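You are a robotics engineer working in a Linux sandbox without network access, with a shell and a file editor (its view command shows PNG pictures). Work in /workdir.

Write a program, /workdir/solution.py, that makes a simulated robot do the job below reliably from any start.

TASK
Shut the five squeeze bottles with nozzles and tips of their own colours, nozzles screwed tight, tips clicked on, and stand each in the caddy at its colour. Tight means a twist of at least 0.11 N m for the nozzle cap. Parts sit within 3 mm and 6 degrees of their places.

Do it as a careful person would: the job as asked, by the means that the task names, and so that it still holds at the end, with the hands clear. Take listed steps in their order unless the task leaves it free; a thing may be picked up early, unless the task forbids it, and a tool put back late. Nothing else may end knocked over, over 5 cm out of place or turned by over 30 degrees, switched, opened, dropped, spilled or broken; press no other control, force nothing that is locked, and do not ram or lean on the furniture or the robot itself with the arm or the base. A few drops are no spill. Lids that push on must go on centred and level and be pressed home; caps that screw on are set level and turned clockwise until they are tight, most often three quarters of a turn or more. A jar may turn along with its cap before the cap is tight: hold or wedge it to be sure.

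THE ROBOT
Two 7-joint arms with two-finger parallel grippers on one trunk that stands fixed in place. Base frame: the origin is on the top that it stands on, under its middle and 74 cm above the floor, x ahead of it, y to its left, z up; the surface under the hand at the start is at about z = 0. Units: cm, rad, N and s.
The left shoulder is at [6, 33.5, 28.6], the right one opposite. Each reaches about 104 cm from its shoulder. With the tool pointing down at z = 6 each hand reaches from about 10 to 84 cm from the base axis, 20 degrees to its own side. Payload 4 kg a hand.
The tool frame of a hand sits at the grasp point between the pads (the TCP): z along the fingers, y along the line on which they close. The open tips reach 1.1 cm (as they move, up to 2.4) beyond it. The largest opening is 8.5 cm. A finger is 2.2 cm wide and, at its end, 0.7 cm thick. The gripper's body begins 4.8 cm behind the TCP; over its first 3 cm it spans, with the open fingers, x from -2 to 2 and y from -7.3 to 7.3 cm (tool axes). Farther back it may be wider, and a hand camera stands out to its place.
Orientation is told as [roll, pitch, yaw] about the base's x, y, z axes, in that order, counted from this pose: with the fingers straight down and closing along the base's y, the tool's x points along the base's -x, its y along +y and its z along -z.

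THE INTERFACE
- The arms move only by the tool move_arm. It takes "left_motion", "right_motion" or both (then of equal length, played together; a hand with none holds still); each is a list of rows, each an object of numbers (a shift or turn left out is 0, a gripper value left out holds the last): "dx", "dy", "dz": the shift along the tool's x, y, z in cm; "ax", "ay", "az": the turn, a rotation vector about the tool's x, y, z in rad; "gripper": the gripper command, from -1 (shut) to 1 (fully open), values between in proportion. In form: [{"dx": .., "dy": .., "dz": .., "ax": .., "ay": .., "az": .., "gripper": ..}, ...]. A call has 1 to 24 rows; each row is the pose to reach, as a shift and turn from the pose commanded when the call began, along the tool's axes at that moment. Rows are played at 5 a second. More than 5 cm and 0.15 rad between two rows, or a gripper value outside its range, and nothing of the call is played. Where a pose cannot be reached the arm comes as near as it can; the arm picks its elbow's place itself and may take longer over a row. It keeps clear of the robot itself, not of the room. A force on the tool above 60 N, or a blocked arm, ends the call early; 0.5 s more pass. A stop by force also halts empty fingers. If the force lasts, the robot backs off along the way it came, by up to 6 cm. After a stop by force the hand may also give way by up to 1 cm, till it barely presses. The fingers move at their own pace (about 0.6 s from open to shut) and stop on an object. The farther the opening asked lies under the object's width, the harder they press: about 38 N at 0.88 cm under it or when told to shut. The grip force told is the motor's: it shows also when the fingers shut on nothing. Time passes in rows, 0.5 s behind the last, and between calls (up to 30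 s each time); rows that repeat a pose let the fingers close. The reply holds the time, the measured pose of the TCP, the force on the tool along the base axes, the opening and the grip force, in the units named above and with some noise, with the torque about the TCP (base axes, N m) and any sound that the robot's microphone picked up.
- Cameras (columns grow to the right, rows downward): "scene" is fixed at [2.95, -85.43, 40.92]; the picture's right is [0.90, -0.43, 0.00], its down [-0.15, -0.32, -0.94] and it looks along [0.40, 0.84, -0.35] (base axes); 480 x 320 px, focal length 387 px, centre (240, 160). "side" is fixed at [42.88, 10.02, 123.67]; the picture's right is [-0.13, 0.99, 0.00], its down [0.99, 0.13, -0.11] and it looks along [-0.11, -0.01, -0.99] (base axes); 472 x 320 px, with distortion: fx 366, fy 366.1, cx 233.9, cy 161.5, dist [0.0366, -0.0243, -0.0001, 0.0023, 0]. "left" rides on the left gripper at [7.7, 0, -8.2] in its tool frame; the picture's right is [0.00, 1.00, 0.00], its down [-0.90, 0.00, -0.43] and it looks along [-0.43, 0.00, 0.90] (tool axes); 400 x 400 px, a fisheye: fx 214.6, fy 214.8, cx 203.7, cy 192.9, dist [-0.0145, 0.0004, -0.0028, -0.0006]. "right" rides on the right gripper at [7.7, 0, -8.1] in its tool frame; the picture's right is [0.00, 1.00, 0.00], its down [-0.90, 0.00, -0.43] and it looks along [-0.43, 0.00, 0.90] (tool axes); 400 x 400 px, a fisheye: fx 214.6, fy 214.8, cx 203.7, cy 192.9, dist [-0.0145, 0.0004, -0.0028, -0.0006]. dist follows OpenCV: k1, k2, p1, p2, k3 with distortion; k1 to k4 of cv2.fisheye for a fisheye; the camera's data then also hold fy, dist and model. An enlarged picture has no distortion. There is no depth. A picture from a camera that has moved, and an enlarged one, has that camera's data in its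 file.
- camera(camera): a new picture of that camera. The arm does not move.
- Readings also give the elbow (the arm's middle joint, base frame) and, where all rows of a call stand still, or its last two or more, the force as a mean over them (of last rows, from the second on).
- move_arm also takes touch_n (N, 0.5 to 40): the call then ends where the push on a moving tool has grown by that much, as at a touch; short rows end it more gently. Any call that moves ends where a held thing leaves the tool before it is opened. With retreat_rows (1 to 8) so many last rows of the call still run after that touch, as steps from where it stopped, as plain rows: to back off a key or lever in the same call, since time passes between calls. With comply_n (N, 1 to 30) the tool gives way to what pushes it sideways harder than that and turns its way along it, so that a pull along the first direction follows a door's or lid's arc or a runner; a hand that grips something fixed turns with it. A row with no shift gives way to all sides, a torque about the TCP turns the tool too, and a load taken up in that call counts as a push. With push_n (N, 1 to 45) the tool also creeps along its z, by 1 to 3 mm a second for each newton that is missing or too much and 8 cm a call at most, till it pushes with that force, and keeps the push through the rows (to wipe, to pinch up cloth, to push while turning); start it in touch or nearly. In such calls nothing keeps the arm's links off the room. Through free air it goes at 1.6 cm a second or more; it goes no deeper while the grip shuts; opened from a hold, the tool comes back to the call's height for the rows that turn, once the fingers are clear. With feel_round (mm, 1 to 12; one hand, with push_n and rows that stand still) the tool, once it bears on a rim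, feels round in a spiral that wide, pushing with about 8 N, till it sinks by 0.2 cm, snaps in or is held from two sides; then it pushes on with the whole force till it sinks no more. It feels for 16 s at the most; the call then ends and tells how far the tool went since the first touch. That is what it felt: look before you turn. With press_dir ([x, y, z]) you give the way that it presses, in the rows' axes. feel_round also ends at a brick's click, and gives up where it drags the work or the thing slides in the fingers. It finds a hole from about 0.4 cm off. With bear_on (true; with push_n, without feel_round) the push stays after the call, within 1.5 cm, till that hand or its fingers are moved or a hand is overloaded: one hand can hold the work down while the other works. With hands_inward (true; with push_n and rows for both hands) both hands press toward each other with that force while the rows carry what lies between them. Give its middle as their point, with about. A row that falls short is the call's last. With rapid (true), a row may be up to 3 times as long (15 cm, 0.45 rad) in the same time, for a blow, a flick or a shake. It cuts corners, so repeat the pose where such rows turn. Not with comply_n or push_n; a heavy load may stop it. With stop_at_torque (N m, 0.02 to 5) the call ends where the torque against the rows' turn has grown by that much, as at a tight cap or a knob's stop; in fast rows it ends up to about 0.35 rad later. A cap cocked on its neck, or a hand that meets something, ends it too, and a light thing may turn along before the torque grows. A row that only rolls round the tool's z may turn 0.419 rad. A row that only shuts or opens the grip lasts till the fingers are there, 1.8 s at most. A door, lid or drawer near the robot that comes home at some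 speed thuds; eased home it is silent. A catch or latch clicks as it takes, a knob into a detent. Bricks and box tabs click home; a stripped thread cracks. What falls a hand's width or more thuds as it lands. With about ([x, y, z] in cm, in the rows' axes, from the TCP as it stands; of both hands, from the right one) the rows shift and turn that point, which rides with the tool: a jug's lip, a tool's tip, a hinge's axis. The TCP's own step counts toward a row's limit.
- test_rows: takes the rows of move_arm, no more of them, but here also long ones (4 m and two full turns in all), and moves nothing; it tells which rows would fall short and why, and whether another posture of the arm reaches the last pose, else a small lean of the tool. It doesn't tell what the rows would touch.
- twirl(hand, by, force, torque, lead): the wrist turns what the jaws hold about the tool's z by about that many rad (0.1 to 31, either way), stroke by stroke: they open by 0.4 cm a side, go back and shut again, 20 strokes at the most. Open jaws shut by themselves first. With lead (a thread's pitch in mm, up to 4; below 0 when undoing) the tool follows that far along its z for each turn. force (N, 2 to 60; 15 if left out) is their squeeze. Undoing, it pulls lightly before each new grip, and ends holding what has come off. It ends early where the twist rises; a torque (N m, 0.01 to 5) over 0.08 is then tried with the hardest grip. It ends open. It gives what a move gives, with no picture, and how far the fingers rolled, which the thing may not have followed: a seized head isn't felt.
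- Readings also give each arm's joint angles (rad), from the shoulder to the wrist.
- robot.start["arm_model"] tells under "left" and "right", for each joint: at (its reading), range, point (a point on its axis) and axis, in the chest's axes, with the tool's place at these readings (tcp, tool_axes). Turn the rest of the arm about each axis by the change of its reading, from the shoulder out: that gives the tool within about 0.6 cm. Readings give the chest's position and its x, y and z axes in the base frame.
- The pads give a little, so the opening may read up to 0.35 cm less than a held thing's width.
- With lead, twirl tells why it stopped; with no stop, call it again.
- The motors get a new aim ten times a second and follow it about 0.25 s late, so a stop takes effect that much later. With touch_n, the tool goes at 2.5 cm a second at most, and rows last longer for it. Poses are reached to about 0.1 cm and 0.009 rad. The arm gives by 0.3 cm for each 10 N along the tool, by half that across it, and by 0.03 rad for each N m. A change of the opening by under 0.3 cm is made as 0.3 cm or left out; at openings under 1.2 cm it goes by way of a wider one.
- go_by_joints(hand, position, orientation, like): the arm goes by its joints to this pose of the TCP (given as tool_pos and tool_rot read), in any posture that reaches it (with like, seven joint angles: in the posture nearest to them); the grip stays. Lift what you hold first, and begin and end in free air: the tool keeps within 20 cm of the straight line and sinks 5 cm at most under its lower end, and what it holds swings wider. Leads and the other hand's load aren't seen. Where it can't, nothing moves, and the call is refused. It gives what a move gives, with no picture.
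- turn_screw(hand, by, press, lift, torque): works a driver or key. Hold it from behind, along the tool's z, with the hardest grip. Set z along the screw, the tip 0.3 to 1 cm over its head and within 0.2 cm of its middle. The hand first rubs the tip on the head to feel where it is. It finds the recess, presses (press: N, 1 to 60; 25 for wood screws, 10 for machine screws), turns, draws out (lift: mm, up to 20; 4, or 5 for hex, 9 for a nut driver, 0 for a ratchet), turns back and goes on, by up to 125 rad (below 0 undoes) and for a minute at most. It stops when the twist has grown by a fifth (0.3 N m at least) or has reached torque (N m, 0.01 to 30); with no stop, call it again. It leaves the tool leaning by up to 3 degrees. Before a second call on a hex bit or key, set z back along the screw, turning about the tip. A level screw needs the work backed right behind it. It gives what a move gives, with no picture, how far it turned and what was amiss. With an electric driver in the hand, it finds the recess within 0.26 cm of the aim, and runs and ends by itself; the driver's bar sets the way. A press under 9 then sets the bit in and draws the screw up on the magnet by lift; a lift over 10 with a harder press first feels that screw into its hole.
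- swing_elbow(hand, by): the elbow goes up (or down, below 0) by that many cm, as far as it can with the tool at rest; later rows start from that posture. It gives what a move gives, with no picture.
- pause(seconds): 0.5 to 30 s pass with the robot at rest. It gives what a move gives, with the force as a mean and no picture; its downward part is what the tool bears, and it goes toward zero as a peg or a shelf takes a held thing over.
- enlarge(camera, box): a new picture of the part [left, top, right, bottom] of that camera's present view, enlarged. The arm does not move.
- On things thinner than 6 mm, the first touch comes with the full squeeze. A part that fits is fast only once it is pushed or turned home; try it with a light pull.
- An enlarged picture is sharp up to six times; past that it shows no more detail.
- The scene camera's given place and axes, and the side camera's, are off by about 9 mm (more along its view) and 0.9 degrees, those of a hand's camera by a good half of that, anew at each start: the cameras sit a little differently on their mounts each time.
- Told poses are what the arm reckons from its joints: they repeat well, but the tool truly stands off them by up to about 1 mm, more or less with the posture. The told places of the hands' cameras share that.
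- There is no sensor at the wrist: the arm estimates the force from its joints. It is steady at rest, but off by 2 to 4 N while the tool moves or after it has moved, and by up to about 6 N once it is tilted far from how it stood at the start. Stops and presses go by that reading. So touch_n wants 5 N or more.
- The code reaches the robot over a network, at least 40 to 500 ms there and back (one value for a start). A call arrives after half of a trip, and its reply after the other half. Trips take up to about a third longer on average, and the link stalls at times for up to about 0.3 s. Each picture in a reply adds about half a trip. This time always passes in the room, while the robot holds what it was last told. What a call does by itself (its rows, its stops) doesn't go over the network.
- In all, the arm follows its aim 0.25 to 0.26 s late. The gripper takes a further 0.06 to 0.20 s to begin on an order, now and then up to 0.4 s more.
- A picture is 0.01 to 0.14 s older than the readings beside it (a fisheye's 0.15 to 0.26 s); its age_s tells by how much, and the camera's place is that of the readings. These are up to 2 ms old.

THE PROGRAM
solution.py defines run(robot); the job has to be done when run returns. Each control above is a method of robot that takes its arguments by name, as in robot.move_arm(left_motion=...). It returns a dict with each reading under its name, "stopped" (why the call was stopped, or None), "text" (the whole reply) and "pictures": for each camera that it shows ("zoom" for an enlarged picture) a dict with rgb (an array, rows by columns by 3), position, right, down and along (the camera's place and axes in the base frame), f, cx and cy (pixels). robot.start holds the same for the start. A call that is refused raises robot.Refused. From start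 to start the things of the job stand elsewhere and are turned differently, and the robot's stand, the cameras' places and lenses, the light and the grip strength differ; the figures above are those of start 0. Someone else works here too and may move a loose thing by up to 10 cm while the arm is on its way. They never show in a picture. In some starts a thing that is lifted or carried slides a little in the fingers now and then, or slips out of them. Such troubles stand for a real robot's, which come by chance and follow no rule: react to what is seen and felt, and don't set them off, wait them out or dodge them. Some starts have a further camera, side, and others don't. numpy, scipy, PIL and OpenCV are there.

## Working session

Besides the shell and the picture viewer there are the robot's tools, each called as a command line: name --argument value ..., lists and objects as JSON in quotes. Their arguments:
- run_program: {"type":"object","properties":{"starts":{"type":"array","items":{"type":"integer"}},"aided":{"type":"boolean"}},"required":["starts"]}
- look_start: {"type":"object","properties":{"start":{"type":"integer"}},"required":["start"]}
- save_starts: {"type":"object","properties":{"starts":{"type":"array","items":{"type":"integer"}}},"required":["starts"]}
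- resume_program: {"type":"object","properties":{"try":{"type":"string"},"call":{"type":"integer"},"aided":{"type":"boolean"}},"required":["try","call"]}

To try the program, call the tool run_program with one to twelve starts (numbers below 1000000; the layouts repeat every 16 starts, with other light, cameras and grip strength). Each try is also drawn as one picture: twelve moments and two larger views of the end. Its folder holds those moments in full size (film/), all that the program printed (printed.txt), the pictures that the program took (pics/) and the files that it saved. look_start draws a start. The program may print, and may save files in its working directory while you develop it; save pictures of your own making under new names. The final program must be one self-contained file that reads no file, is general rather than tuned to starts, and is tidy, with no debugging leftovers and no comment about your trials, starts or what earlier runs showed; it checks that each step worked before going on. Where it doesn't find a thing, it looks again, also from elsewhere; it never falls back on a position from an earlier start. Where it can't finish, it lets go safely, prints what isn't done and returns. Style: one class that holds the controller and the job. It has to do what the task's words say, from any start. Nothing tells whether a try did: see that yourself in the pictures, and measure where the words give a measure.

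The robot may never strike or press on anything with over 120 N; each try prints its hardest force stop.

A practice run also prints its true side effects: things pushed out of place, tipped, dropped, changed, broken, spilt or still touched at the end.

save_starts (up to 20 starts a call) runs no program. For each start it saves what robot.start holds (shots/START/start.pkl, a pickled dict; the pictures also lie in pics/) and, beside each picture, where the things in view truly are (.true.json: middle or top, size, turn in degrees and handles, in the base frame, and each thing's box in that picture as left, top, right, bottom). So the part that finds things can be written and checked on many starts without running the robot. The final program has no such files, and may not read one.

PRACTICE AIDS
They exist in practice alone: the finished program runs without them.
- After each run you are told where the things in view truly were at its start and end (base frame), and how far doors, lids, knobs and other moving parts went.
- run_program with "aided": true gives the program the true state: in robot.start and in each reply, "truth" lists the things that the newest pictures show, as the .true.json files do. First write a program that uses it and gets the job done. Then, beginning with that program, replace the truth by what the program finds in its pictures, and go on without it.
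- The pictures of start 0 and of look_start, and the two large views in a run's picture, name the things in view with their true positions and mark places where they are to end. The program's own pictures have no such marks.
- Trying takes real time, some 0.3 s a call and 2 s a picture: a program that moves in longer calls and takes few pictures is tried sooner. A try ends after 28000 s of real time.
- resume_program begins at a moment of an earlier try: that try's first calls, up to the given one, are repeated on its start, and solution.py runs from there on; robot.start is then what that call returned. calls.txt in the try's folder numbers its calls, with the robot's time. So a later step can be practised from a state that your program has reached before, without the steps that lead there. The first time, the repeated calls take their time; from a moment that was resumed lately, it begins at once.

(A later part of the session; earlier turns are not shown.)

```bash
cd /workdir && cat src/30_see.py
```

```text
    def camera(self, view):
        return view.told @ self.lens_error[view.hand]

    def rays(self, view, pixels):
        camera = self.camera(view)
        rays = unit(np.c_[(pixels - view.centre + .5) / view.f, np.ones(len(pixels))]) @ camera[:3, :3].T
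        return np.broadcast_to(camera[:3, 3], rays.shape), rays

    def project(self, view, points):
        camera = self.camera(view)
        seen = (points - camera[:3, 3]) @ camera[:3, :3]
        return view.centre - .5 + view.f * seen[..., :2] / np.maximum(seen[..., 2:], 1e-3)

    def match_features(self, views):
        """Pairs of views with the pixels at which both show the same spots of the table top."""
        sift = cv2.SIFT_create(1500, contrastThreshold=.015, enable_precise_upscale=True)
        found = [sift.detectAndCompute(cv2.cvtColor(view.rgb, cv2.COLOR_RGB2GRAY), None) for view in views]
        pairs = []
        for (a, (spots_a, marks_a)), (b, (spots_b, marks_b)) in itertools.combinations(zip(views, found), 2):
            if min(len(spots_a), len(spots_b)) < 10:
                continue
            best = [m for m, n in cv2.BFMatcher().knnMatch(marks_a, marks_b, k=2) if m.distance < .75 * n.distance]
            at_a = np.array([spots_a[m.queryIdx].pt for m in best]).reshape(-1, 2)
            at_b = np.array([spots_b[m.trainIdx].pt for m in best]).reshape(-1, 2)
            points, miss = meet(*self.rays(a, at_a), *self.rays(b, at_b))
            good = (np.abs(miss) < 2.5) & (np.abs(points - [33, 0, 12]) < [45, 90, 16]).all(1)
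            if good.sum() >= 5:
                pairs.append((a, at_a[good], b, at_b[good]))
        return pairs

    def sight_pads(self, views):
        """Finds the edges of the open pads in the mean of one hand's views.

        Gives that view, in the tool's frame, the pixels, and a point and the direction of the edge for each.
        """
        hand, end = views[0].hand, finger_reach(FULL_OPENING)
        view = Record(hand=hand, rgb=np.mean([v.rgb for v in views], 0).astype(np.float32), f=views[0].f,
                      centre=views[0].centre, told=self.lens_mount[hand])
        edges = [((x, y, end), (1, 0, 0), (0, -.3 * y, 1)) for x in np.linspace(-.7, .6, 8) for y in (-4.25, 4.25)]
        edges += [((-1.1, y, end - z), (0, 0, 1), (-1, -.3 * y, 0)) for z in np.linspace(.5, 3.3, 12) for y in (-4.25, 4.25)]
        points, directions, outward = np.array(edges).transpose(1, 0, 2)
        outward = unit(outward)
        for span, width in ((1.8, .15), (.3, .06)):
            trials = points + np.array(list(itertools.product(np.linspace(-span, span, 25), repeat=3)))[:, None]
            contrast = np.log(self.brightness(view, trials + width * outward) / self.brightness(view, trials - width * outward))
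            points = trials[np.argmax(np.nan_to_num(contrast).mean(1))]
        across = points[:, None] + np.linspace(-.25, .25, 101)[:, None] * outward[:, None]
        profile = self.brightness(view, across)
        found = across[np.arange(len(points)), 6 + np.argmax(profile[:, 12:] - profile[:, :-12], 1)]
        return view, self.project(view, found), np.array(edges)[:, 0], directions

    def calibrate(self, views):
        """Finds how both cameras sit on their mounts, and gives the spots in space that this rests on."""
        pairs = self.match_features(views)
        pads = [self.sight_pads([view for view in views if view.hand == hand]) for hand in HANDS]
        weights = np.concatenate([np.full(len(pair[1]), min(1., np.sqrt(40 / len(pair[1])))) for pair in pairs])

        def spots():
            return [np.concatenate(part) for part in zip(*[
                meet(*self.rays(a, at_a), *self.rays(b, at_b)) for a, at_a, b, at_b in pairs])]

        def residuals(errors, scale):
            self.lens_error = {hand: pose_of(error[:3], turn(error[3:])) for hand, error in zip(HANDS, errors.reshape(2, 6))}
            edges = np.concatenate([meet(*self.rays(view, pixels), *edge)[1] for view, pixels, *edge in pads]) / .004
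            return np.r_[weights * softened(spots()[1] / scale), edges / (1 + edges ** 2) ** .25, errors / spread]

        errors, spread = np.zeros(12), np.tile(np.repeat([.5, .009], 3), 2)
        for scale in (.6, .2, .08):
            errors = least_squares(residuals, errors, args=(scale,), x_scale=spread, ftol=1e-5).x
        points, miss = spots()
        return points[np.abs(miss) < .15]

    # ------------------------------------------------------------------ outlines

    def blobs(self, view, colour):
        """The patches of one paint colour: their line of sight, solid angle and border pixels."""
        cache = vars(view).setdefault('blobs', {})
        if colour not in cache:
            cache[colour] = []
            for contour in cv2.findContours(paint_mask(view, colour), cv2.RETR_EXTERNAL, cv2.CHAIN_APPROX_NONE)[0]:
                moments = cv2.moments(contour)
                if moments['m00'] >= 20:
                    pixel = np.array([moments['m10'], moments['m01']]) / moments['m00']
                    border = contour[:, 0].astype(float)
                    inside = ((border > 1) & (border < len(view.rgb) - 2)).all(1)
                    slant = 1 + np.sum((pixel - view.centre) ** 2) / view.f ** 2
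                    cache[colour].append(Record(view=view, pixel=pixel, border=border[inside],
                                                angle=(moments['m00'] + len(border) / 2) / view.f ** 2 / slant ** 1.5))
        return cache[colour]

    def outline(self, views, colour, point, reach):
        """Rays along the borders of that colour's patches near the point, as rows of origin, direction, pixel size and side."""
        found = [np.zeros((0, 8))]
        for view in views:
            blobs = [blob for blob in self.blobs(view, colour) if passing(point, *self.rays(view, blob.pixel[None])) < .6 * reach]
            pixels = np.concatenate([np.zeros((0, 2))] + [blob.border for blob in blobs])
            pixels = pixels[passing(point, *self.rays(view, pixels)) < reach]
            if len(pixels) >= 12:
                found.append(self.sight_lines(view, pixels[::1 + len(pixels) // 60], point))
        return np.concatenate(found)

    def sight_lines(self, view, pixels, point):
        size = np.linalg.norm(point - self.camera(view)[:3, 3]) / view.f
        return np.c_[(*self.rays(view, pixels), np.full((len(pixels), 2), [size, view.hand == 'left']))]

    def silhouette(self, view, things):
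        """Points on the things' common outline that no hand hides, and the way outward at each."""
        eye, points, outward = self.camera(view)[:3, 3], [], []
        for thing in things:
            for piece in painted_pieces(thing):
                rings = carried(pose_of(thing.base, frame_about(thing.axis)), np.concatenate([r * CIRCLE + h * UP for h, r in piece]))
                hull = cv2.convexHull(np.float32(self.project(view, rings)), returnPoints=False)[:, 0]
                hull = rings[np.r_[hull, hull[0]]]
                length = np.r_[0, np.cumsum(np.linalg.norm(np.cross(np.diff(hull, axis=0), unit(hull[1:] - eye)), axis=1))]
                steps = np.arange(0, length[-1], .05 + .05 * RADIUS[thing.kind])
                points.append(np.transpose([np.interp(steps, length, coordinate) for coordinate in hull.T]))
                outward.append(unit(np.cross(np.roll(points[-1], -1, 0) - np.roll(points[-1], 1, 0), points[-1] - eye)))
        points, outward = np.concatenate(points), np.concatenate(outward)
        free = (np.abs(self.project(view, points) / len(view.rgb) - .5) < .48).all(1)
        for thing in things:
            pieces = painted_pieces(thing) + [NECK] * (thing.kind == 'bottle')
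            free &= ray_distance(eye, unit(points + .1 * outward - eye), thing.base, thing.axis, pieces) > .05
        far = np.arange(.3, np.linalg.norm(eye - points, axis=1).min() - 3, .25)[:, None]
        for aside in (-.1, np.interp(far, [1, 3], [-.1, .25])):
            sight = points[:, None] + aside * outward[:, None] + far * unit(eye - points)[:, None]
            for tool, opening in view.hands:
                free &= ~in_hand(carried(np.linalg.inv(tool), sight), opening).any(1)
        return points[free], outward[free]

    def edges(self, view, things, width):
        """Rays along the paint's edges within that width of where the things' outline should be, and the number looked for."""
        points, outward = self.silhouette(view, things)
        pixel = np.linalg.norm(middle(things[0]) - self.camera(view)[:3, 3]) / view.f
        offsets = pixel / 2 * np.arange(-int(2 * width / pixel) - 8, int(2 * width / pixel) + 9)
        pixels = self.project(view, points[:, None] + offsets[:, None] * outward[:, None])
        image = cv2.GaussianBlur(view.rgb.astype(np.float32), (0, 0), 1)
        profile = np.stack([map_coordinates(plane, np.moveaxis(pixels, -1, 0)[::-1], order=1, mode='nearest') for plane in cv2.split(image)], -1)
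        hue = np.radians(np.mean(COLOURS[things[0].colour][0][:2]))
        chroma = profile @ np.cos(hue - np.arange(3) * 2 * np.pi / 3)
        paint = chroma / (profile.max(-1) + 15)
        score = ((chroma[:, 5:-11] - chroma[:, 11:-5]) / (profile[:, 5:-11].max(-1) + 60)
                 * np.clip((paint[:, :-16] - paint[:, 16:]) / .2, 0, 1) * np.clip(paint[:, :-16] / .12, 0, 1))
        best = np.argmax(score * np.exp(-(offsets[8:-8] / width) ** 2 / 2), 1)
        found = np.flatnonzero((score[np.arange(len(best)), best] > .03) & (best > 0) & (best < score.shape[1] - 1))
        return self.sight_lines(view, pixels[found, 8 + best[found]], middle(things[0])), len(points)

    @staticmethod
    def misfit(things, lines, swells=np.zeros((1, 2)), shift=0.):
        """How far each ray lies off the things' common outline, in units of what is to be expected."""
        origins, rays, pixel, left = lines[:, :3] + lines[:, 7:] * shift, lines[:, 3:6], lines[:, 6], lines[:, 7].astype(int)
        distances = [ray_distance(origins, rays, t.base, t.axis, painted_pieces(t)) for t in things]
        return np.min(distances - swells[:, left], 0) / (.03 + .8 * pixel)

    def fit(self, things, lines, leeways, scales, camera_leeway=0.):
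        """Shifts and tilts the things into an outline; gives them and how many of its rays they explain.

        Each thing's leeway tells how far it is expected to lie off: across its axis, along it, and in tilt.
        camera_leeway tells how far the cameras disagree.  Blur swells or shrinks an outline, which is fitted too.
        """
        frames = [frame_about(thing.axis) for thing in things]
        spread = np.r_[np.repeat([[*leeway, .04] for leeway in leeways], (2, 1, 2, 2), 1).ravel(), [camera_leeway] * 3 * bool(camera_leeway)]
        weight = min(1., np.sqrt(40 / (1 + len(lines))))

        def placed(x):
            changes = x[:7 * len(things)].reshape(-1, 7)
            out = [moved(pointed(thing, unit(frame @ [*change[3:5], 1])), pose_of(frame @ change[:3]))
                   for thing, frame, change in zip(things, frames, changes)]
            return out, (changes[:, 5:], x[-3:] if camera_leeway else 0.)

        def residuals(x, scale):
            trial, flaws = placed(x)
            return np.r_[weight * softened(self.misfit(trial, lines, *flaws) / scale), x / spread / scale]

        x = np.zeros(len(spread))
        for scale in scales:
            x = least_squares(residuals, x, args=(scale,), diff_step=1e-4, x_scale=np.minimum(spread, .3), ftol=1e-3, max_nfev=25).x
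        fitted, flaws = placed(x)
        return fitted, np.sum(np.exp(-self.misfit(fitted, lines, *flaws) ** 2 / 2))

    def track(self, things, views, leeways, camera_leeway=0., slides=()):
        """Fits things whose places are known to close views; gives them and the share of their outline that shows.

        They are taken to lie far beyond their leeway, or the first of them to have slid back along its axis
        by about one of the slides, only where that explains the views clearly better.
        """
        def attempt(start, slack, widths):
            fitted = start
            for width in widths:
                lines, counts = zip(*[self.edges(view, fitted, width) for view in views])
                fitted, explained = self.fit(start, np.concatenate(lines), slack, (3., .5 + 2 * width), camera_leeway)
            return fitted, explained / (sum(counts) + 5)

        (first, *rest), sliding = things, np.array(leeways)
        sliding[0, 1] = .6
        near = attempt(things, leeways, (.55, .35, .25))
        others = [attempt(things, 5 * np.array(leeways), (1.2, .8, .45, .25))]
        others += [attempt([moved(first, pose_of(-slide * first.axis)), *rest], sliding, (.8, .55, .35, .25)) for slide in slides]
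        far = max(others, key=lambda result: result[1])
        return far if far[1] > near[1] + .08 else near

    def locate(self, like, point, views):
        """The ways in which a thing near the point may lie or stand, each with the share of the outline it explains."""
        bottle = like.kind == 'bottle'
        outline = self.outline(views, like.colour, point, {'bottle': 11., 'nozzle': 3.6, 'tip': 1.9}[like.kind])
        if not len(outline):
            return []
        here = moved(like, pose_of(point - middle(like)))
        starts = [moved(pointed(here, axis), pose_of(along * axis)) for axis in CIRCLE[::6] for along in (-1.5, 0, 1.5)[1 - bottle:2 + bottle]]
        starts.sort(key=lambda start: np.log1p((self.misfit([start], outline) / 4) ** 2).mean())
        rough = [self.fit([start], outline, [(1., 1., .3)], (8., 3.)) for start in starts[:4 if bottle else 2]]
        ways = look_alikes(max(rough, key=lambda result: result[1])[0][0]) + [pointed(here, UP)] + [pointed(here, -UP)] * (not bottle)
        if bottle:
            ways[-1].base[2] = min(ways[-1].base[2], BOARD_HEIGHT)
        results = [self.fit([way], outline, [(2., 2., .03 if stands(way) else .15)], (3., 1.)) for way in ways]
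        return [(self.right_way_round(thing, views), explained / len(outline)) for (thing,), explained in results]

    def right_way_round(self, thing, views):
        """Tells a tip's ends apart by the seam near the closed one and the hole in the open one."""
        if thing.kind != 'tip':
            return thing
        heights, angles = np.arange(.33, 1.58, .025), np.linspace(-.9, .9, 9)
        ring = CIRCLE @ frame_about(thing.axis).T
        evidence = []
        for view in views:
            eye = unit(self.camera(view)[:3, 3] - middle(thing))
            facing = eye @ thing.axis
            front = unit(eye - facing * thing.axis)
            arc = RADIUS['tip'] * (np.outer(np.cos(angles), front) + np.outer(np.sin(angles), np.cross(thing.axis, front)))
            shade = np.log(self.brightness(view, thing.base + heights[:, None, None] * thing.axis + arc)).mean(1)
            groove = np.minimum(shade[:-10], shade[10:]) - shade[5:-5]
            seam, mirrored = (groove[np.abs(heights[5:-5] - h) < .17].max() for h in (TIP_SEAM, LENGTH['tip'] - TIP_SEAM))
            end = thing.base + (facing > 0) * LENGTH['tip'] * thing.axis
            hole = np.log(self.brightness(view, end + .45 * ring) / self.brightness(view, end + .1 * ring)).mean()
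            evidence.append(seam - mirrored - np.sign(facing) * max(0, abs(facing) - .5) * (min(hole, .6) - .15))
        return thing if np.nansum(evidence) >= 0 else pointed(thing, -thing.axis)

    def spots(self, views, colour):
        """Places where patches of one colour from several views meet: (point, area, views), largest first."""
        blobs = [blob for view in views for blob in self.blobs(view, colour)]
        if len(blobs) < 2:
            return []
        origins, rays = (np.concatenate(part) for part in zip(*[self.rays(b.view, b.pixel[None]) for b in blobs]))
        angles = np.array([blob.angle for blob in blobs])
        number = np.array([[view is blob.view for view in views].index(True) for blob in blobs])
        a, b = np.triu_indices(len(blobs), 1)
        points, miss = meet(origins[a], rays[a], origins[b], rays[b])
        keep = ((np.linalg.norm(origins[a] - origins[b], axis=1) > 6) & (np.abs(miss) < 2.5)
                & (np.abs(points - [33, 0, 6]) < [42, 85, 7]).all(1))
        points, a, b = points[keep], a[keep], b[keep]
        areas = angles * np.sum((points[:, None] - origins) ** 2, -1)
        area = np.sqrt(areas[np.arange(len(a)), a] * areas[np.arange(len(a)), b])[:, None]
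        off = passing(points[:, None], origins, rays) / (.2 + .035 * area)
        weights = np.exp(-off ** 2 - np.log(areas / area) ** 2) * (area > .7) * (area < 70)
        found = []
        while len(points) and weights.sum(1).max() > 1.:
            best = np.argmax(weights.sum(1))
            members = weights[best] > .1
            if len(set(number[members])) > 1:
                across = weights[best, :, None, None] * (np.eye(3) - rays[:, :, None] * rays[:, None])
                point = np.linalg.solve(across.sum(0) + 1e-6 * np.eye(3), np.einsum('nij,nj->i', across, origins))
                found.append((point, np.median(areas[best, members]), [views[n] for n in set(number[members])]))
            weights[:, members] = 0
        return sorted(found, key=lambda spot: -spot[1])

    # ------------------------------------------------------------------ the table top

    def from_above(self, view, image, height, corner=MAP_CORNER, cell=CELL, shape=MAP_SHAPE):
        """An image of the view, laid out on a level plane like the height map."""
        camera = self.camera(view)
        plane = np.column_stack([[0, cell, 0], [cell, 0, 0], [*corner, height] - camera[:3, 3]])
        lens = np.array([[view.f, 0, view.centre[0] - .5], [0, view.f, view.centre[1] - .5], [0, 0, 1]])
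        warp = lens @ camera[:3, :3].T @ plane
        ahead = np.add.outer(warp[2, 1] * np.arange(shape[0]), warp[2, 0] * np.arange(shape[1])) + warp[2, 2] > 1
        return cv2.warpPerspective(image, warp, shape[::-1], flags=cv2.INTER_LINEAR | cv2.WARP_INVERSE_MAP) * ahead

    def brightness(self, view, points):
        """The picture's brightness at these points; not a number where it does not show them."""
        grey = cv2.cvtColor(view.rgb, cv2.COLOR_RGB2GRAY).astype(np.float32) + 4
        return map_coordinates(grey, np.moveaxis(self.project(view, points), -1, 0)[::-1], order=1, cval=np.nan)

    def find_leaflet(self, views, points):
        """The heights of the leaflet, a light and leaning sheet among the spots, and the x of its lower edge."""
        width, depth, height = LEAFLET_SIZE
        points = points[points[:, 2] > 1.5]
        trios = points[self.random.integers(len(points), size=(3000, 3))]
        normals = np.cross(trios[:, 1] - trios[:, 0], trios[:, 2] - trios[:, 0])
        normals *= np.sign(normals[:, 2:]) / (np.linalg.norm(normals, axis=1, keepdims=True) + 1e-9)
        near = np.abs(points @ normals.T - np.sum(normals * trios[:, 0], 1)) < .3
        on_sheet = points[near[:, np.argmax(near.sum(0) * (np.abs(normals[:, 2] - .5) < .2))]]
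        if len(on_sheet) < 25:
            raise Setback('the leaflet was not found')
        centre = np.median(on_sheet, 0)
        on_sheet = on_sheet[cKDTree(on_sheet).query(on_sheet, 4)[0][:, -1] < 4]
        normal = np.linalg.svd(on_sheet - on_sheet.mean(0), full_matrices=False)[2][2]
        normal *= np.sign(normal[2])
        back = -unit(normal[:2])
        side = np.array([-back[1], back[0]])
        slope = np.hypot(*normal[:2]) / normal[2]
        front = on_sheet.mean(0)[:2] @ back - on_sheet[:, 2].mean() / slope
        low, high = np.percentile(on_sheet[:, :2] @ side, [5, 95])
        middles = (low + high) / 2 + np.linspace(-.5, .5, 150) * max(4, width + 2 - (high - low))
        rises = np.linspace(1, 20, 39)[:, None]
        spine = np.c_[(front + rises / slope) * back, rises]
        steps = [np.log(np.divide(*[self.brightness(view, spine + np.outer(middles + end * (width / 2 + off), [*side, 0])[:, None])
                                    for off in (-.4, .4)])) for view in views for end in (-1, 1)]
        behind = map_points() @ back - front
        along = map_points() @ side - middles[np.argmax(np.nan_to_num(np.clip(steps, -.3, .3)).sum((0, 2)))]
        sheet = (behind > -.3) & (behind < depth) & (np.abs(along) < width / 2 + .3)
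        return np.where(sheet, np.clip(behind * slope + .8, 0, height), 0), centre[0] - centre[2] / slope

    def find_wall(self, views, nearest):
        """The heights of the sill and the window, from the dark line at which the table ends a little beyond that x."""
        places = nearest + np.arange(0, 8, .1)
        lines = np.array([[(x, y, 0) for y in range(-60, 60)] for x in places])
        steps = [np.log(self.brightness(view, lines + [.3, 0, 0]) / self.brightness(view, lines - [.3, 0, 0])) for view in views]
        beyond = map_points()[..., 0] - places[np.argmin(np.nan_to_num(np.clip(steps, -.5, .5)).sum((0, 2)))]
        return np.select([beyond > 1, beyond > -SILL_DEPTH], [150, SILL_HEIGHT], 0)

    def find_caddy(self, views):
        """The caddy's pose from its row of labels, and the place in that row of each colour."""
        labels = [(colour, point) for colour in COLOURS for point, area, _ in self.spots(views, colour)
                  if abs(point[2] - CADDY_SIZE[2]) < .45 and 3 < area < 8]
        points = np.array([point[:2] for _, point in labels])
        rows = []
            along = unit(b - a)
            for first in range(-2, 2):
                slots = np.rint((points - a) @ along / HOLE_PITCH) + first
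                members = (np.linalg.norm(a + np.outer(slots - first, along * HOLE_PITCH) - points, axis=1) < .45) & (np.abs(slots) <= 2)
                order = {labels[k][0]: slots[k] for k in np.flatnonzero(members)}
                if len(order) >= 2 and order.items() <= self.caddy.slots.items() if self.caddy else len(set(order.values())) >= 3:
                    step, origin = np.polyfit(slots[members], points[members], 1)
                    axes = turn(UP * azimuth_of(step))
                    pose = pose_of([*origin, 0] + axes[:, 1] * (LABEL_TO_HOLE - HOLE_TO_MIDDLE), axes)
                    rims = sum(self.rim_contrast(views, self.hole(pose, slot)) for slot in range(-2, 3))
                    rows.append((rims + .1 * members.sum(), pose, order))
        if not rows:
            raise Setback('the caddy was not found')
        _, pose, slots = max(rows, key=lambda row: row[0])
        if self.caddy:
            return Record(pose=pose, slots=self.caddy.slots)
        missing = [colour for colour in COLOURS if colour not in slots]

        def seen(colour, slot):
            return sum(self.coverage(view, colour, self.label(pose, slot)) for view in views)

        orders = itertools.permutations([slot for slot in range(-2, 3) if slot not in slots.values()], len(missing))
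        slots.update(zip(missing, max(orders, key=lambda order: sum(map(seen, missing, order)))))
        return Record(pose=pose, slots=slots)

    @staticmethod
    def hole(pose, slot):
        return carried(pose, np.array([[slot * HOLE_PITCH, HOLE_TO_MIDDLE, CADDY_SIZE[2]]]))[0]

    def label(self, pose, slot):
        """Points along the middle of a hole's label."""
        return self.hole(pose, slot) - LABEL_TO_HOLE * pose[:3, 1] + np.outer(np.linspace(-1.5, 1.5, 9), pose[:3, 0])

    def rim_contrast(self, views, centres, width=.3, ring=CIRCLE):
        """How well a hole's rim, light outside and dark inside, shows round each centre."""
        steps = [np.log(self.brightness(view, centres[..., None, :] + (HOLE_RADIUS + width) * ring)
                        / self.brightness(view, centres[..., None, :] + (HOLE_RADIUS - width) * ring)) for view in views]
        return np.nan_to_num(np.clip(steps, -.1, .5)).mean((0, -1))

    def coverage(self, view, colour, points):
        """The share of the points at which the view shows that colour."""
        pixels = np.rint(self.project(view, points)).astype(int)
        inside = ((pixels >= 0) & (pixels < len(view.rgb))).all(1)
        return paint_mask(view, colour)[pixels[inside, 1], pixels[inside, 0]].sum() / len(points)

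    def table_maps(self, views):
        """Maps of the table top, without the caddy and the paint: how warm its colour is, and dark dots on it."""
        box = carried(self.caddy.pose, np.array(list(itertools.product((-.51, .51), (-.53, .53), (0, 1)))) * CADDY_SIZE)
        slopes, dark, known = np.zeros((2,) + MAP_SHAPE, np.float32), 0, .5
        for view in views:
            plain = np.ones(view.rgb.shape[:2], np.uint8)
            cv2.fillConvexPoly(plain, cv2.convexHull(np.clip(self.project(view, box), -1e4, 1e4).astype(np.int32)), 0)
            plain &= 1 - cv2.dilate(np.max([paint_mask(view, colour) for colour in COLOURS], 0), np.ones((3, 3), np.uint8))
            red, _, blue = cv2.split(cv2.GaussianBlur(view.rgb, (0, 0), .7) + np.float32(8))
            around = cv2.medianBlur(np.uint8(red - 8), 15) + np.float32(8)
            plain = self.from_above(view, np.float32(plain & (around > 70)), BOARD_HEIGHT) > .99
            warmth = cv2.GaussianBlur(self.from_above(view, np.log(red / blue), BOARD_HEIGHT), (0, 0), 1)
            slopes += np.gradient(warmth) * cv2.erode(np.uint8(plain), np.ones((5, 5), np.uint8))
            dark += plain * self.from_above(view, np.clip(1 - red / around, 0, .4), BOARD_HEIGHT + .25)
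            known += plain
        ring = cv2.circle(np.zeros((11, 11), np.uint8), (5, 5), 4, 1)
        dark = np.float32(dark / known)
        return slopes / known, np.clip(dark - cv2.dilate(dark, ring), 0, .12)

    def find_boards(self, views):
        """The heights of the two wooden boards and of the pegs that stand on them."""
        slopes, dots = self.table_maps(views)
        slopes = [cv2.pyrDown(np.float32(s)) for s in slopes / np.maximum(np.hypot(*slopes), .05)]
        offsets = 2 * CELL * (np.stack(np.indices((95, 95)), -1) - 47)
        angles = np.arange(120) * np.pi / 120
        scores = []
        for angle in angles:
            board = np.clip(.5 + (BOARD_SIZE / 2 - np.abs(offsets @ turn(angle * UP)[:2, :2])).min(-1) / (2 * CELL), 0, 1)
            scores.append(sum(cv2.filter2D(slope, -1, edge) for slope, edge in zip(slopes, np.gradient(board))))
        scores, heights = np.array(scores) * CELL / BOARD_SIZE.sum(), np.zeros(MAP_SHAPE, np.float32)
        for _ in range(2):
            k, *index = np.unravel_index(np.argmax(scores), scores.shape)
            if scores.max() < .2:
                break
            centre, axes = MAP_CORNER + 2 * CELL * np.array(index), turn(angles[k] * UP)[:2, :2]
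            heights[(np.abs((map_points() - centre) @ axes) < BOARD_SIZE / 2).all(-1)] = BOARD_HEIGHT
            for peg in self.find_pegs(centre + ([(1, 1), (1, -1), (-1, -1), (-1, 1)] * BOARD_SIZE / 2) @ axes.T, dots):
                heights[np.linalg.norm(map_points() - peg, axis=-1) < .3] = BOARD_HEIGHT + PEG_HEIGHT
            scores[:, np.linalg.norm(map_points()[::2, ::2] - centre, axis=-1) < BOARD_SIZE.max() + 2] = 0
        return heights

    @staticmethod
    def find_pegs(corners, dots):
        """The row of five pegs along one side of a board, from a map of dark dots; empty if it has none."""
        rows = []
        for a, b in zip(corners, np.roll(corners, 1, 0)):
            along, inward = unit(b - a), unit(corners.mean(0) - (a + b) / 2)
            for shift, depth, skew in itertools.product(np.arange(-1, 1.1, .15), np.arange(3, 6, .15), (-.02, -.01, 0, .01, .02)):
                rows.append((a + b) / 2 + shift * along + depth * inward + np.outer(np.arange(-2, 3) * PEG_PITCH, along + skew * inward))
        marks = dots[cells(np.array(rows))]
        best = np.argmax(marks.sum(1))
        return rows[best] if np.median(marks[best]) > .025 else []
```

```bash
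cd /workdir && cat src/35_stock.py src/40_hand.py
```

```text
    # ------------------------------------------------------------------ taking stock

    def redraw(self, without=None):
        """Draws the height map anew from all that is known."""
        self.heights, self.swollen = self.furniture.astype(np.float32), {}
        if self.caddy:
            self.heights[self.on_caddy(map_points())] = CADDY_SIZE[2]
        for key, thing in self.things.items():
            if key != without and key not in self.lost:
                points = surface(thing, .18)
                np.maximum.at(self.heights, cells(points), points[:, 2])

    def on_caddy(self, points):
        inside = (points[..., :2] - self.caddy.pose[:2, 3]) @ self.caddy.pose[:2, :2]
        return (np.abs(inside) < CADDY_SIZE[:2] / 2).all(-1)

    def look_from(self, hand, pose):
        """A list of the wide view from that pose, empty if the arm cannot get there."""
        if self.hand_room(pose, FULL_OPENING) < 2 or not len(self.postures(hand, [pose])[0]):
            return []
        try:
            self.travel(hand, [pose])
        except NoWay:
            return []
        return [self.wide_view(hand)]

    def survey(self):
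        """Wide views of the whole table by the free hands, from somewhat different places each time."""
        shift = np.sin(np.array([2., 4., 5.]) * self.surveys) * [4, 6, 25]
        self.surveys += 1
        views = []
        for hand in ('right', 'left'):
            if not self.held[hand]:
                self.grip(hand, FULL_OPENING)
                for *place, slant in SURVEY:
                    x, y, azimuth = (place + shift) * [1, SIDE[hand], SIDE[hand]]
                    views += self.look_from(hand, viewpoint(np.array([x, y, 0]), np.radians(azimuth), np.radians(slant), 42 + abs(slant) / 4.5))
        return views

    def look_around(self, point, slant=20, distance=42):
        """Wide views of a place from three sides, by the nearer hand; by a free one if there is any."""
        free = self.free_hands()
        hand = min(free, key=lambda h: np.linalg.norm(point - self.shoulder[h]), default='right')
        if free:
            self.grip(hand, FULL_OPENING)
        views, sides = [], []
        while len(views) < 3:
            options = []
            for azimuth in np.arange(12) * np.pi / 6:
                pose = viewpoint(point, azimuth, np.radians(slant), distance)
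                costs = self.postures(hand, [pose])[1]
                if len(costs) and all(heading(azimuth) @ heading(side) < .6 for side in sides):
                    options.append((costs[0], azimuth, pose))
            if not options:
                break
            _, azimuth, pose = min(options, key=lambda option: option[0])
            sides.append(azimuth)
            views += self.look_from(hand, pose)
        return views

    def first_look(self):
        """Calibrates the cameras and finds the furniture and the things of the job."""
        self.furniture = np.interp(map_points()[..., 0], [50, 60, 70, 71], [14, 28, 28, 150])
        self.redraw()
        views = []
        for attempts_left in (2, 1, 0):
            views += self.survey()
            try:
                leaflet, leaflet_foot = self.find_leaflet(views, self.calibrate(views))
                self.caddy = self.find_caddy(views)
                break
            except Setback:
                if not attempts_left:
                    raise
        self.things = {(kind, colour): thing_of(kind, colour, WORK_FOOT, UP) for kind in SHAPES for colour in COLOURS}
        self.lost = set(self.things)
        self.furniture = np.max([leaflet, self.find_wall(views, leaflet_foot + LEAFLET_SIZE[1]), self.find_boards(views)], 0)
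        self.update(views)

    def support(self, thing):
        """The height of the surface that the thing rests on: by the map, and by its own height where that is in doubt."""
        points = surface(thing, .3)
        contact = points[points[:, 2] < lowest(thing) + .25].mean(0)
        under = self.furniture[cells(contact + (1.3 if thing.kind == 'bottle' else .9) * CIRCLE[::6])]
        levels = {BOARD_HEIGHT if 0 < height < 2.5 else 0 for height in under}
        if self.on_caddy(contact):
            levels = [CADDY_FLOOR, CADDY_SIZE[2]] + ([] if stands(thing) else list(levels))
        return min(levels, key=lambda level: abs(level - lowest(thing)))

    def settled(self, thing, views, support):
        """The thing brought to rest on its support, along the line on which the views see it."""
        level = levelled(thing)
        sight = np.sum([unit(self.camera(view)[:3, 3] - middle(thing)) for view in views], 0)
        level.base += sight / sight[2] * (support - lowest(level))
        return level

    def shown(self, thing, views):
        """The largest share of the thing at which one of the views shows its colour."""
        points = surface(thing, RADIUS[thing.kind] / 2)
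        return max((self.coverage(view, thing.colour, points) for view in views), default=0)

    def find(self, like, views):
        """The likeliest place of a thing in these views, and how well it fits there."""
        larger = [self.things[key] for key in [(kind, like.colour) for kind in SHAPES if RADIUS[kind] > RADIUS[like.kind]]
                  if key in self.things and key not in self.lost]
        larger += [self.load(hand) for hand in HANDS if self.held[hand]]
        low, high = PICTURE_AREA[like.kind]
        best = None, 0.
        for point, area, seen_in in self.spots(views, like.colour):
            if not low < area < high or (like.kind != 'bottle' and point[2] > 6.5):
                continue
            for thing, share in self.locate(like, point, views):
                level = levelled(thing)
                support = self.support(level)
                gap = abs(lowest(level) - support) / (2 if like.kind == 'bottle' else 1)
                if gap > .9 or any(np.linalg.norm(surface(other, .5) - middle(thing), axis=1).min() < .5 for other in larger):
                    continue
                score = (share + .25 * (like.kind == 'bottle') - .5 * gap ** 2 - max(0, .6 - self.shown(thing, views))
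                         - .1 * (0 < level.axis[2] < 1) - .002 * np.linalg.norm(middle(thing) - middle(like))
                         - .15 * sum(key == key_of(like) and np.linalg.norm(at - middle(thing)) < 1.5 for key, at in self.misses))
                if score > best[1]:
                    best = self.settled(thing, seen_in, support), score
        return best

    def update(self, views):
        """Looks in the views for all that is lost, or is not seen where it should be."""
        for kind, colour in itertools.product(SHAPES, COLOURS):
            key = kind, colour
            if key in self.things and (key in self.lost or self.shown(self.things[key], views) < .35):
                thing, score = self.find(self.things[key], views)
                if score > (.35 if key in self.lost else .6):
                    self.things[key] = thing
                    if key in self.lost and thing.mounted and thing.mounted[-1] in (LOOSE_NOZZLE, LOOSE_TIP):
                        if self.shown(taken_apart(thing)[-1], views) < .75 * self.shown(taken_apart(thing)[0], views):
                            self.part_fell_off(thing, thing.base)
                    self.lost.discard(key)
        self.redraw()

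    def part_fell_off(self, bottle, where):
        kind, _ = bottle.mounted.pop()
        self.things[kind, bottle.colour] = thing_of(kind, bottle.colour, where, UP)
        self.lost.add((kind, bottle.colour))

    def doubt(self, key):
        """Counts a thing as lost, and its last place against it, since a paint stain may have been taken for it."""
        self.misses.append((key, middle(self.things[key])))
        self.lost.add(key)

    def search(self, key):
        """Finds a thing again: round the place where it last was, then all over the table."""
        self.lost.add(key)
        self.update(self.look_around(middle(self.things[key]) * [1, 1, 0]))
        if key in self.lost:
            self.update(self.survey())
        if key in self.lost:
            self.misses = [miss for miss in self.misses if miss[0] != key]
            raise OutOfReach(f'the {key[1]} {key[0]} was not found')

    def take_stock(self, place):
        """Looks afresh at a place and at the caddy, since things may have been moved."""
        centre = self.caddy.pose[:3, 3] + CADDY_SIZE[2] * UP
        views = self.look_around(centre, 25, 44)
        if np.linalg.norm((place - centre)[:2]) > 12:
            views += self.look_around(place * [1, 1, 0])
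        labels = [max((self.coverage(view, colour, self.label(self.caddy.pose, slot)) for view in views), default=0)
                  for colour, slot in self.caddy.slots.items()]
        try:
            caddy = self.find_caddy(views)
        except Setback:
            caddy = self.caddy if min(labels) > .6 else self.find_caddy(views + self.survey())
        for key, thing in self.things.items():
            if self.on_caddy(thing.base) and self.shown(thing, views) < .8:
                self.things[key] = moved(thing, caddy.pose @ np.linalg.inv(self.caddy.pose))
        self.caddy = caddy
        self.update(views)

    def examine(self, thing, views):
        """The thing as close views show it, or None if it is not about where it should be."""
        leeway = .3, .3, .003 if abs(thing.axis[2]) == 1 else .06
        (seen,), share = max((self.track([way], views, [leeway]) for way in look_alikes(thing)), key=lambda result: result[1])
        if share < .4 or self.shown(seen, views) < .2:
            return None
        seen = self.settled(self.right_way_round(seen, views), views, self.support(thing))
        near = np.linalg.norm(middle(seen) - middle(thing)) < (1.8 if thing.kind == 'bottle' else 1.)
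        return seen if near else None

    def stations(self, radius):
        """Free and flat places on the table, the handiest first."""
        heights = np.maximum(self.heights, self.stand)
        steps = cv2.morphologyEx(heights, cv2.MORPH_GRADIENT, np.ones((3, 3), np.uint8)) > 0
        flat, low = (CELL * cv2.distanceTransform(np.uint8(~mask), cv2.DIST_L2, 5)
                     for mask in (steps | (heights > 1), heights > 4.15))
        places = np.array([(x, y, 0.) for x in np.arange(15, 47) for y in np.arange(-30, 47)])
        at = cells(places)
        places[:, 2] = heights[at]
        cost = (np.linalg.norm(places - [27, -4, 0], axis=1) / 25 + .3 * np.maximum(0, radius + 2.5 - flat[at])
                + .2 * np.maximum(0, 11 - low[at]) + 100 * (flat[at] < radius)
                + 2 * sum(np.linalg.norm(places - place, axis=1) < 7 for place in self.blocked))
        chosen = []
        while len(chosen) < 8 and cost.min() < 100:
            chosen.append(places[cost.argmin()])
            cost[np.linalg.norm(places - chosen[-1], axis=1) < 7] = 100
        return chosen

    # ------------------------------------------------------------------ picking up and putting down

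    @staticmethod
    def pinch(point, axes, bite, width):
        """The tool pose that has the point between its pads, a bite over their lowest corner."""
        up, reach = axes[2] * [1, 0, 1], finger_reach(width)
        line = np.array([-1.1 * np.sign(up[0]), 0, reach]) + bite * up + np.outer(np.linspace(-4, 4, 161), [up[2], 0, -up[0]])
        on_pad = (np.abs(line[:, 0]) <= 1.1) & (line[:, 2] <= reach)
        return pose_of(point - axes @ line[on_pad].mean(0), axes)

    def from_top(self, thing, azimuth, tilt=0.):
        """The pose and width of a grasp on a standing thing; a bottle with a tight nozzle is taken by that."""
        if thing.kind != 'bottle':
            radius, height, bite = RADIUS[thing.kind], .9, .7
            if thing.axis[2] < 0:
                height = .85 if thing.kind == 'nozzle' else 1.
                bite = 1. if thing.kind == 'nozzle' else .7
        elif TIGHT_NOZZLE in thing.mounted:
            radius, height, bite = RADIUS['nozzle'], 10.7, .7
        else:
            radius, height, bite = RADIUS['bottle'], 8., .5 if thing.mounted else 1.4
        axes = turn_between(UP, thing.axis * np.sign(thing.axis[2])) @ tool_axes(azimuth, tilt)
        return self.pinch(thing.base + height * thing.axis, axes, bite, 2 * radius), 2 * radius

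    def grasps(self, thing):
        """Ways to take the thing, as (pose, width, cost).

        A part in a tight corner can also be taken askew, which serves to move it elsewhere.
        """
        if stands(thing):
            for azimuth, tilt in itertools.product(np.arange(24) * np.pi / 12, (0, -22, 22, -45, 45)):
                yield *self.from_top(thing, azimuth, np.radians(tilt)), abs(tilt) / 25
            return
        radius, support, azimuth = RADIUS[thing.kind], self.support(thing), azimuth_of(thing.axis)
        holds = {'bottle': (HOLD_HEIGHT, 7, 2.5), 'nozzle': (.9, 1.3, .5), 'tip': (1.15, 1.55, .7, 1.95)}[thing.kind]
        slope = np.arcsin(thing.axis[2]) if thing.kind == 'bottle' else 0
        for (rank, hold), side, tilt, shallow in itertools.product(enumerate(holds), (0, 1), range(-45, 46, 15), (0, 1)):
            point = thing.base + hold * thing.axis
            bite = .3 if shallow else min(point[2] - support - .2, 1.8)
            axes = tool_axes(azimuth + side * np.pi, np.radians(tilt) - (-1) ** side * slope)
            if bite > .25:
                yield self.pinch(point, axes, bite, 2 * radius), 2 * radius, abs(tilt) / 45 + .35 * rank + 1.5 * shallow + .3 * side
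        if thing.kind == 'bottle':
            return
        point, skin = thing.base + .9 * thing.axis, surface(thing, .2)
        manners = [(0, -.6), (0, .6)] + [(tilt, 0) for tilt in (0, -15, 15, -25, 25, -35, 35, -45, 45, -55, 55)]
        for skew, (tilt, aside) in itertools.product(np.arange(36) * np.pi / 18, manners):
            if abs(np.sin(skew)) > .1:
                pose = self.pinch(point + aside * heading(azimuth + skew), tool_axes(azimuth + skew, np.radians(tilt)),
                                  point[2] - support - .2, 2 * radius)
                x, y, _ = carried(np.linalg.inv(pose), skin).T
                low, high = y[np.abs(x) < 1.4].min(), y[np.abs(x) < 1.4].max()
                yield (shifted(pose, (low + high) / 2 * pose[:3, 1]), high - low,
                       2 + abs(tilt) / 45 + abs(aside) + (high - low - 2 * radius) / 2 + abs(np.sin(2 * skew)))

    def choose_grasp(self, hands, thing, suits, near=None):
        """The best grasp that is clear, within reach and suits what is to follow; None if there is none.

        Grasps that are turned like the pose near come first.
        """
        def first_cost(grasp):
            pose, _, cost = grasp
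            return cost + (0 if near is None else 3 * min(1., np.linalg.norm(pose[:3, :3] - near[:3, :3])))

        self.redraw(without=key_of(thing))
        best, verdicts = None, {}
        for grasp in sorted(self.grasps(thing), key=first_cost):
            (pose, width, _), cost = grasp, first_cost(grasp)
            if best and cost > best.cost:
                break
            path = np.array([backed(pose, by) for by in (0, 1, 2.5, 5, 8, 12)])
            gaps = list(itertools.takewhile(lambda gap: self.hand_room(path, round(width, 1) + 2 * gap).min() > 0, (0, .3, .5, .75, 1.1)))
            if len(gaps) < 2:
                continue
            poses, held = [backed(pose, 12), backed(pose, 5), pose, shifted(pose, 10 * UP)], moved(thing, np.linalg.inv(pose))
            for hand in hands:
                total = cost + 1.5 * (1.1 - gaps[-1]) + min(self.postures(hand, poses)[1], default=np.inf)
                manner = hand, *np.round(np.r_[held.axis, held.base], 1)
                if total < (best.cost if best else np.inf):
                    if manner not in verdicts:
                        verdicts[manner] = suits(hand, held)
                    if verdicts[manner]:
                        best = Record(hand=hand, pose=pose, poses=poses, width=width, cost=total,
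                                      opening=width + 2 * np.clip(gaps[-1] - .2, .3, .8))
        self.redraw()
        return best

    def approach(self, hands, key, suits):
        """Brings a hand over the thing and looks at it until the grasp is sure; None if no grasp suits."""
        for _ in range(7):
            if key in self.lost:
                self.search(key)
            thing = self.things[key]
            grasp = self.choose_grasp(hands, thing, suits)
            if not grasp:
                return None
            hand, radius = grasp.hand, {'bottle': 10, 'nozzle': 4.5, 'tip': 3.5}[thing.kind]
            centre = middle(thing) + thing.axis * 2 * bool(thing.mounted)
            self.grip(hand, grasp.opening)
            try:
                self.travel(hand, grasp.poses)
                views = [self.close_view(hand, centre, radius)]
                seen = self.examine(thing, views)
                if seen:
                    self.go(hand, grasp.poses[1])
                    views.append(self.close_view(hand, centre, radius))
                    seen = self.examine(thing, views)
            except NoWay:
                continue
            if not seen:
                self.doubt(key)
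                continue
            self.things[key] = seen
            grasp = self.choose_grasp([hand], seen, suits, near=grasp.pose)
            if grasp:
                shift, twist = self.error_to(hand, grasp.poses[1])
                if np.linalg.norm(shift) < 2.5 and np.linalg.norm(twist) < .3:
                    return grasp
            self.go(hand, backed(self.tool(hand), 7))
        self.doubt(key)
        raise Setback(f'no sure grasp on the {key[1]} {key[0]} was found')

    def pick(self, hands, key, suits):
        """Picks the thing up and tells with which hand; None if no grasp suits."""
        grasp = self.approach(hands, key, suits)
        if not grasp:
            return None
        hand, thing = grasp.hand, self.things[key]
        if abs(self.opening(hand) - grasp.opening) > .3:
            self.grip(hand, grasp.opening)
        self.go(hand, backed(grasp.pose, 4), .1)
        if self.feel(hand, grasp.pose) > .25 or not self.close_on(hand, min(grasp.width, 2 * RADIUS[thing.kind]), grasp.width):
            self.failures[hand].append(grasp.pose)
            if self.opening(hand) < .5:
                self.doubt(key)
            raise Setback(f'the {hand} hand did not get the {key[1]} {key[0]}', thing.base)
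        self.take_hold(hand, self.things.pop(key))
        self.held[hand] = between_pads(self.held[hand])
        self.redraw()
        self.lift(hand, shifted(self.tool(hand), 4 * UP))
        self.check_load(hand)
        return hand

    def close_on(self, hand, *widths):
        """Shuts the fingers and tells whether they stop at that width, or between those widths."""
        return min(widths) - .4 < self.grip(hand, 0) < max(widths) + .2

    def check_load(self, hand):
        """Looks at how the load sits between the fingers now; it may have turned or sunk, but cannot have risen."""
        thing = self.load(hand)
        view = self.close_view(hand, middle(thing), {'bottle': 10, 'nozzle': 4, 'tip': 3}[thing.kind])
        (seen,), share = self.track([thing], [view], [(.1, .15, .03)])
        if share > .4 and middle(seen)[2] < middle(thing)[2] + .6:
            self.take_hold(hand, seen)
            self.held[hand] = between_pads(self.held[hand])

    @staticmethod
    def placing(held, point, up, spin):
        """The tool pose that has the held thing's base at the point and its axis along up."""
        axes = frame_about(up) @ turn(spin * UP) @ frame_about(held.axis).T
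        return pose_of(point - axes @ held.base, axes)

    def puttings(self, hand, held, upright, stations):
        """The ways to put a held thing down, standing or lying, at each station in turn; the easiest first.

        A small part may also be set down aslant, to tip over flat.
        """
        width = self.grip_width[hand] if self.held[hand] else 2 * RADIUS[held.kind]
        flat = unit(held.axis * held.axis[2] - UP + [1e-6, 0, 0])
        ups = [held.axis] if upright else [flat] + [unit(flat - UP)] * int(held.kind != 'bottle' and flat[2] > -.8)
        rests = [Record(axis=up, base=middle(held) + up * ((surface(held, .3) - middle(held)) @ up).min()) for up in ups]
        for place in stations:
            plans = []
            for (rank, rest), spin in itertools.product(enumerate(rests), np.arange(16) * np.pi / 8):
                pose = self.placing(rest, place, UP, spin)
                drop = max(0, place[2] + .2 - carried(pose, hand_points(width)[0])[:, 2].min())
                poses = [shifted(pose, (drop + 6) * UP), shifted(pose, drop * UP), backed(shifted(pose, drop * UP), 9)]
                if drop < 1.5 and self.hand_room(np.array(poses + [backed(poses[1], 4)]), width + 1.8).min() > 0:
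                    plans += [Record(poses=poses, cost=cost + rank, place=place, drop=drop, result=self.at_rest(moved(held, pose)))
                              for cost in self.postures(hand, poses)[1][:1]]
            yield from sorted(plans, key=lambda plan: plan.cost)[:6]

    def stations_for(self, thing, upright):
        return self.stations({'bottle': 3 if upright else 7, 'nozzle': 3.5, 'tip': 2.5}[thing.kind])

    def put_down(self, hand, upright=None, handy=bool):
        """Puts the hand's load on a free place, if possible so that it is handy there.

        Unless told, a bottle that is held from above is to stand, and all else is to lie.
        """
        held = self.held[hand]
        stays_up = held.kind == 'bottle' and held.axis[2] < -.6
        for upright in (stays_up, not stays_up) if upright is None else (upright,):
            plans = list(self.puttings(hand, held, upright, self.stations_for(held, upright)))
            if plans:
                break
        else:
            raise Setback('there is no place to put it down')
        plans.sort(key=lambda plan: plan.cost > 3)
        plan = next((plan for plan in plans if handy(plan.result)), plans[self.random.integers(len(plans))])
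        self.blocked.append(plan.place)
        self.travel(hand, plan.poses)
        self.check_load(hand)
        plan = min(self.puttings(hand, self.held[hand], upright, [plan.place]), default=plan,
                   key=lambda other: np.linalg.norm(other.poses[0] - plan.poses[0]))
        self.travel(hand, plan.poses)
        depth = .15 if plan.drop else 1.2
        if (self.feel(hand, shifted(plan.poses[1], .8 * UP), .5) > .5
                or self.feel(hand, shifted(plan.poses[1], -depth * UP), .12) > depth + .7):
            self.go(hand, plan.poses[0])
            raise Setback('the place was not free', plan.place)
        self.blocked.pop()
        self.release(hand, 9)

    def at_rest(self, thing):
        """The thing as it comes to stand or lie when it is let go just over its support."""
        rested = pointed(thing, UP * np.sign(thing.axis[2]) if stands(thing) else heading(azimuth_of(thing.axis)))
        return moved(rested, pose_of((self.support(thing) - lowest(rested)) * UP))

    def release(self, hand, retreat):
        thing = self.let_go(hand)
        self.things[key_of(thing)] = self.at_rest(thing)
        self.redraw()
        self.grip(hand, self.opening(hand) + 1.5)
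        self.go(hand, backed(self.tool(hand), retreat))

    def relocate(self, key, handy):
        """Moves a thing to a free place where it is handy, and tells whether it could; a standing bottle stays standing if it can."""
        thing = self.things[key]
        for upright in (True, False) if thing.kind == 'bottle' and stands(thing) else (False,):
            stations = self.stations_for(thing, upright)
            hand = self.pick(self.free_hands(), key, lambda hand, held: any(self.puttings(hand, between_pads(held), upright, stations)))
            if hand:
                self.put_down(hand, upright, handy)
                return True
        return False

    def grasp_cost(self, hands, key, things):
        """How hard the thing would be to take if the table held these things."""
        actual, self.things = self.things, things
        grasp = self.choose_grasp(hands, actual[key], anyhow)
        self.things = actual
        self.redraw()
        return grasp.cost if grasp else np.inf

    def rearrange(self, hands, key, suits):
        """Moves a thing to where these hands find a grasp that suits, or else moves a neighbour that hems it in."""
        if self.relocate(key, lambda result: self.choose_grasp(hands, result, suits)):
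            return
        centre = middle(self.things[key])
        neighbours = sorted(self.things.keys() - self.lost - {key},
                            key=lambda other: np.linalg.norm(surface(self.things[other], 1.)[:, :2] - centre[:2], axis=1).min())
        in_way = next((neighbour for count, neighbour in enumerate(neighbours[:7], 1) if self.grasp_cost(
            self.free_hands(), key, {other: self.things[other] for other in neighbours[count:]}) < np.inf), None)
        if not (in_way and self.relocate(in_way, lambda result: np.linalg.norm(middle(result) - centre) > 16)):
            raise OutOfReach(f'the {key[1]} {key[0]} cannot be grasped')

    def fetch(self, hands, key, suits):
        """Picks the thing up and tells with which hand; where no grasp suits, only rearranges it."""
        return self.pick(hands, key, suits) or self.rearrange(hands, key, suits)
```

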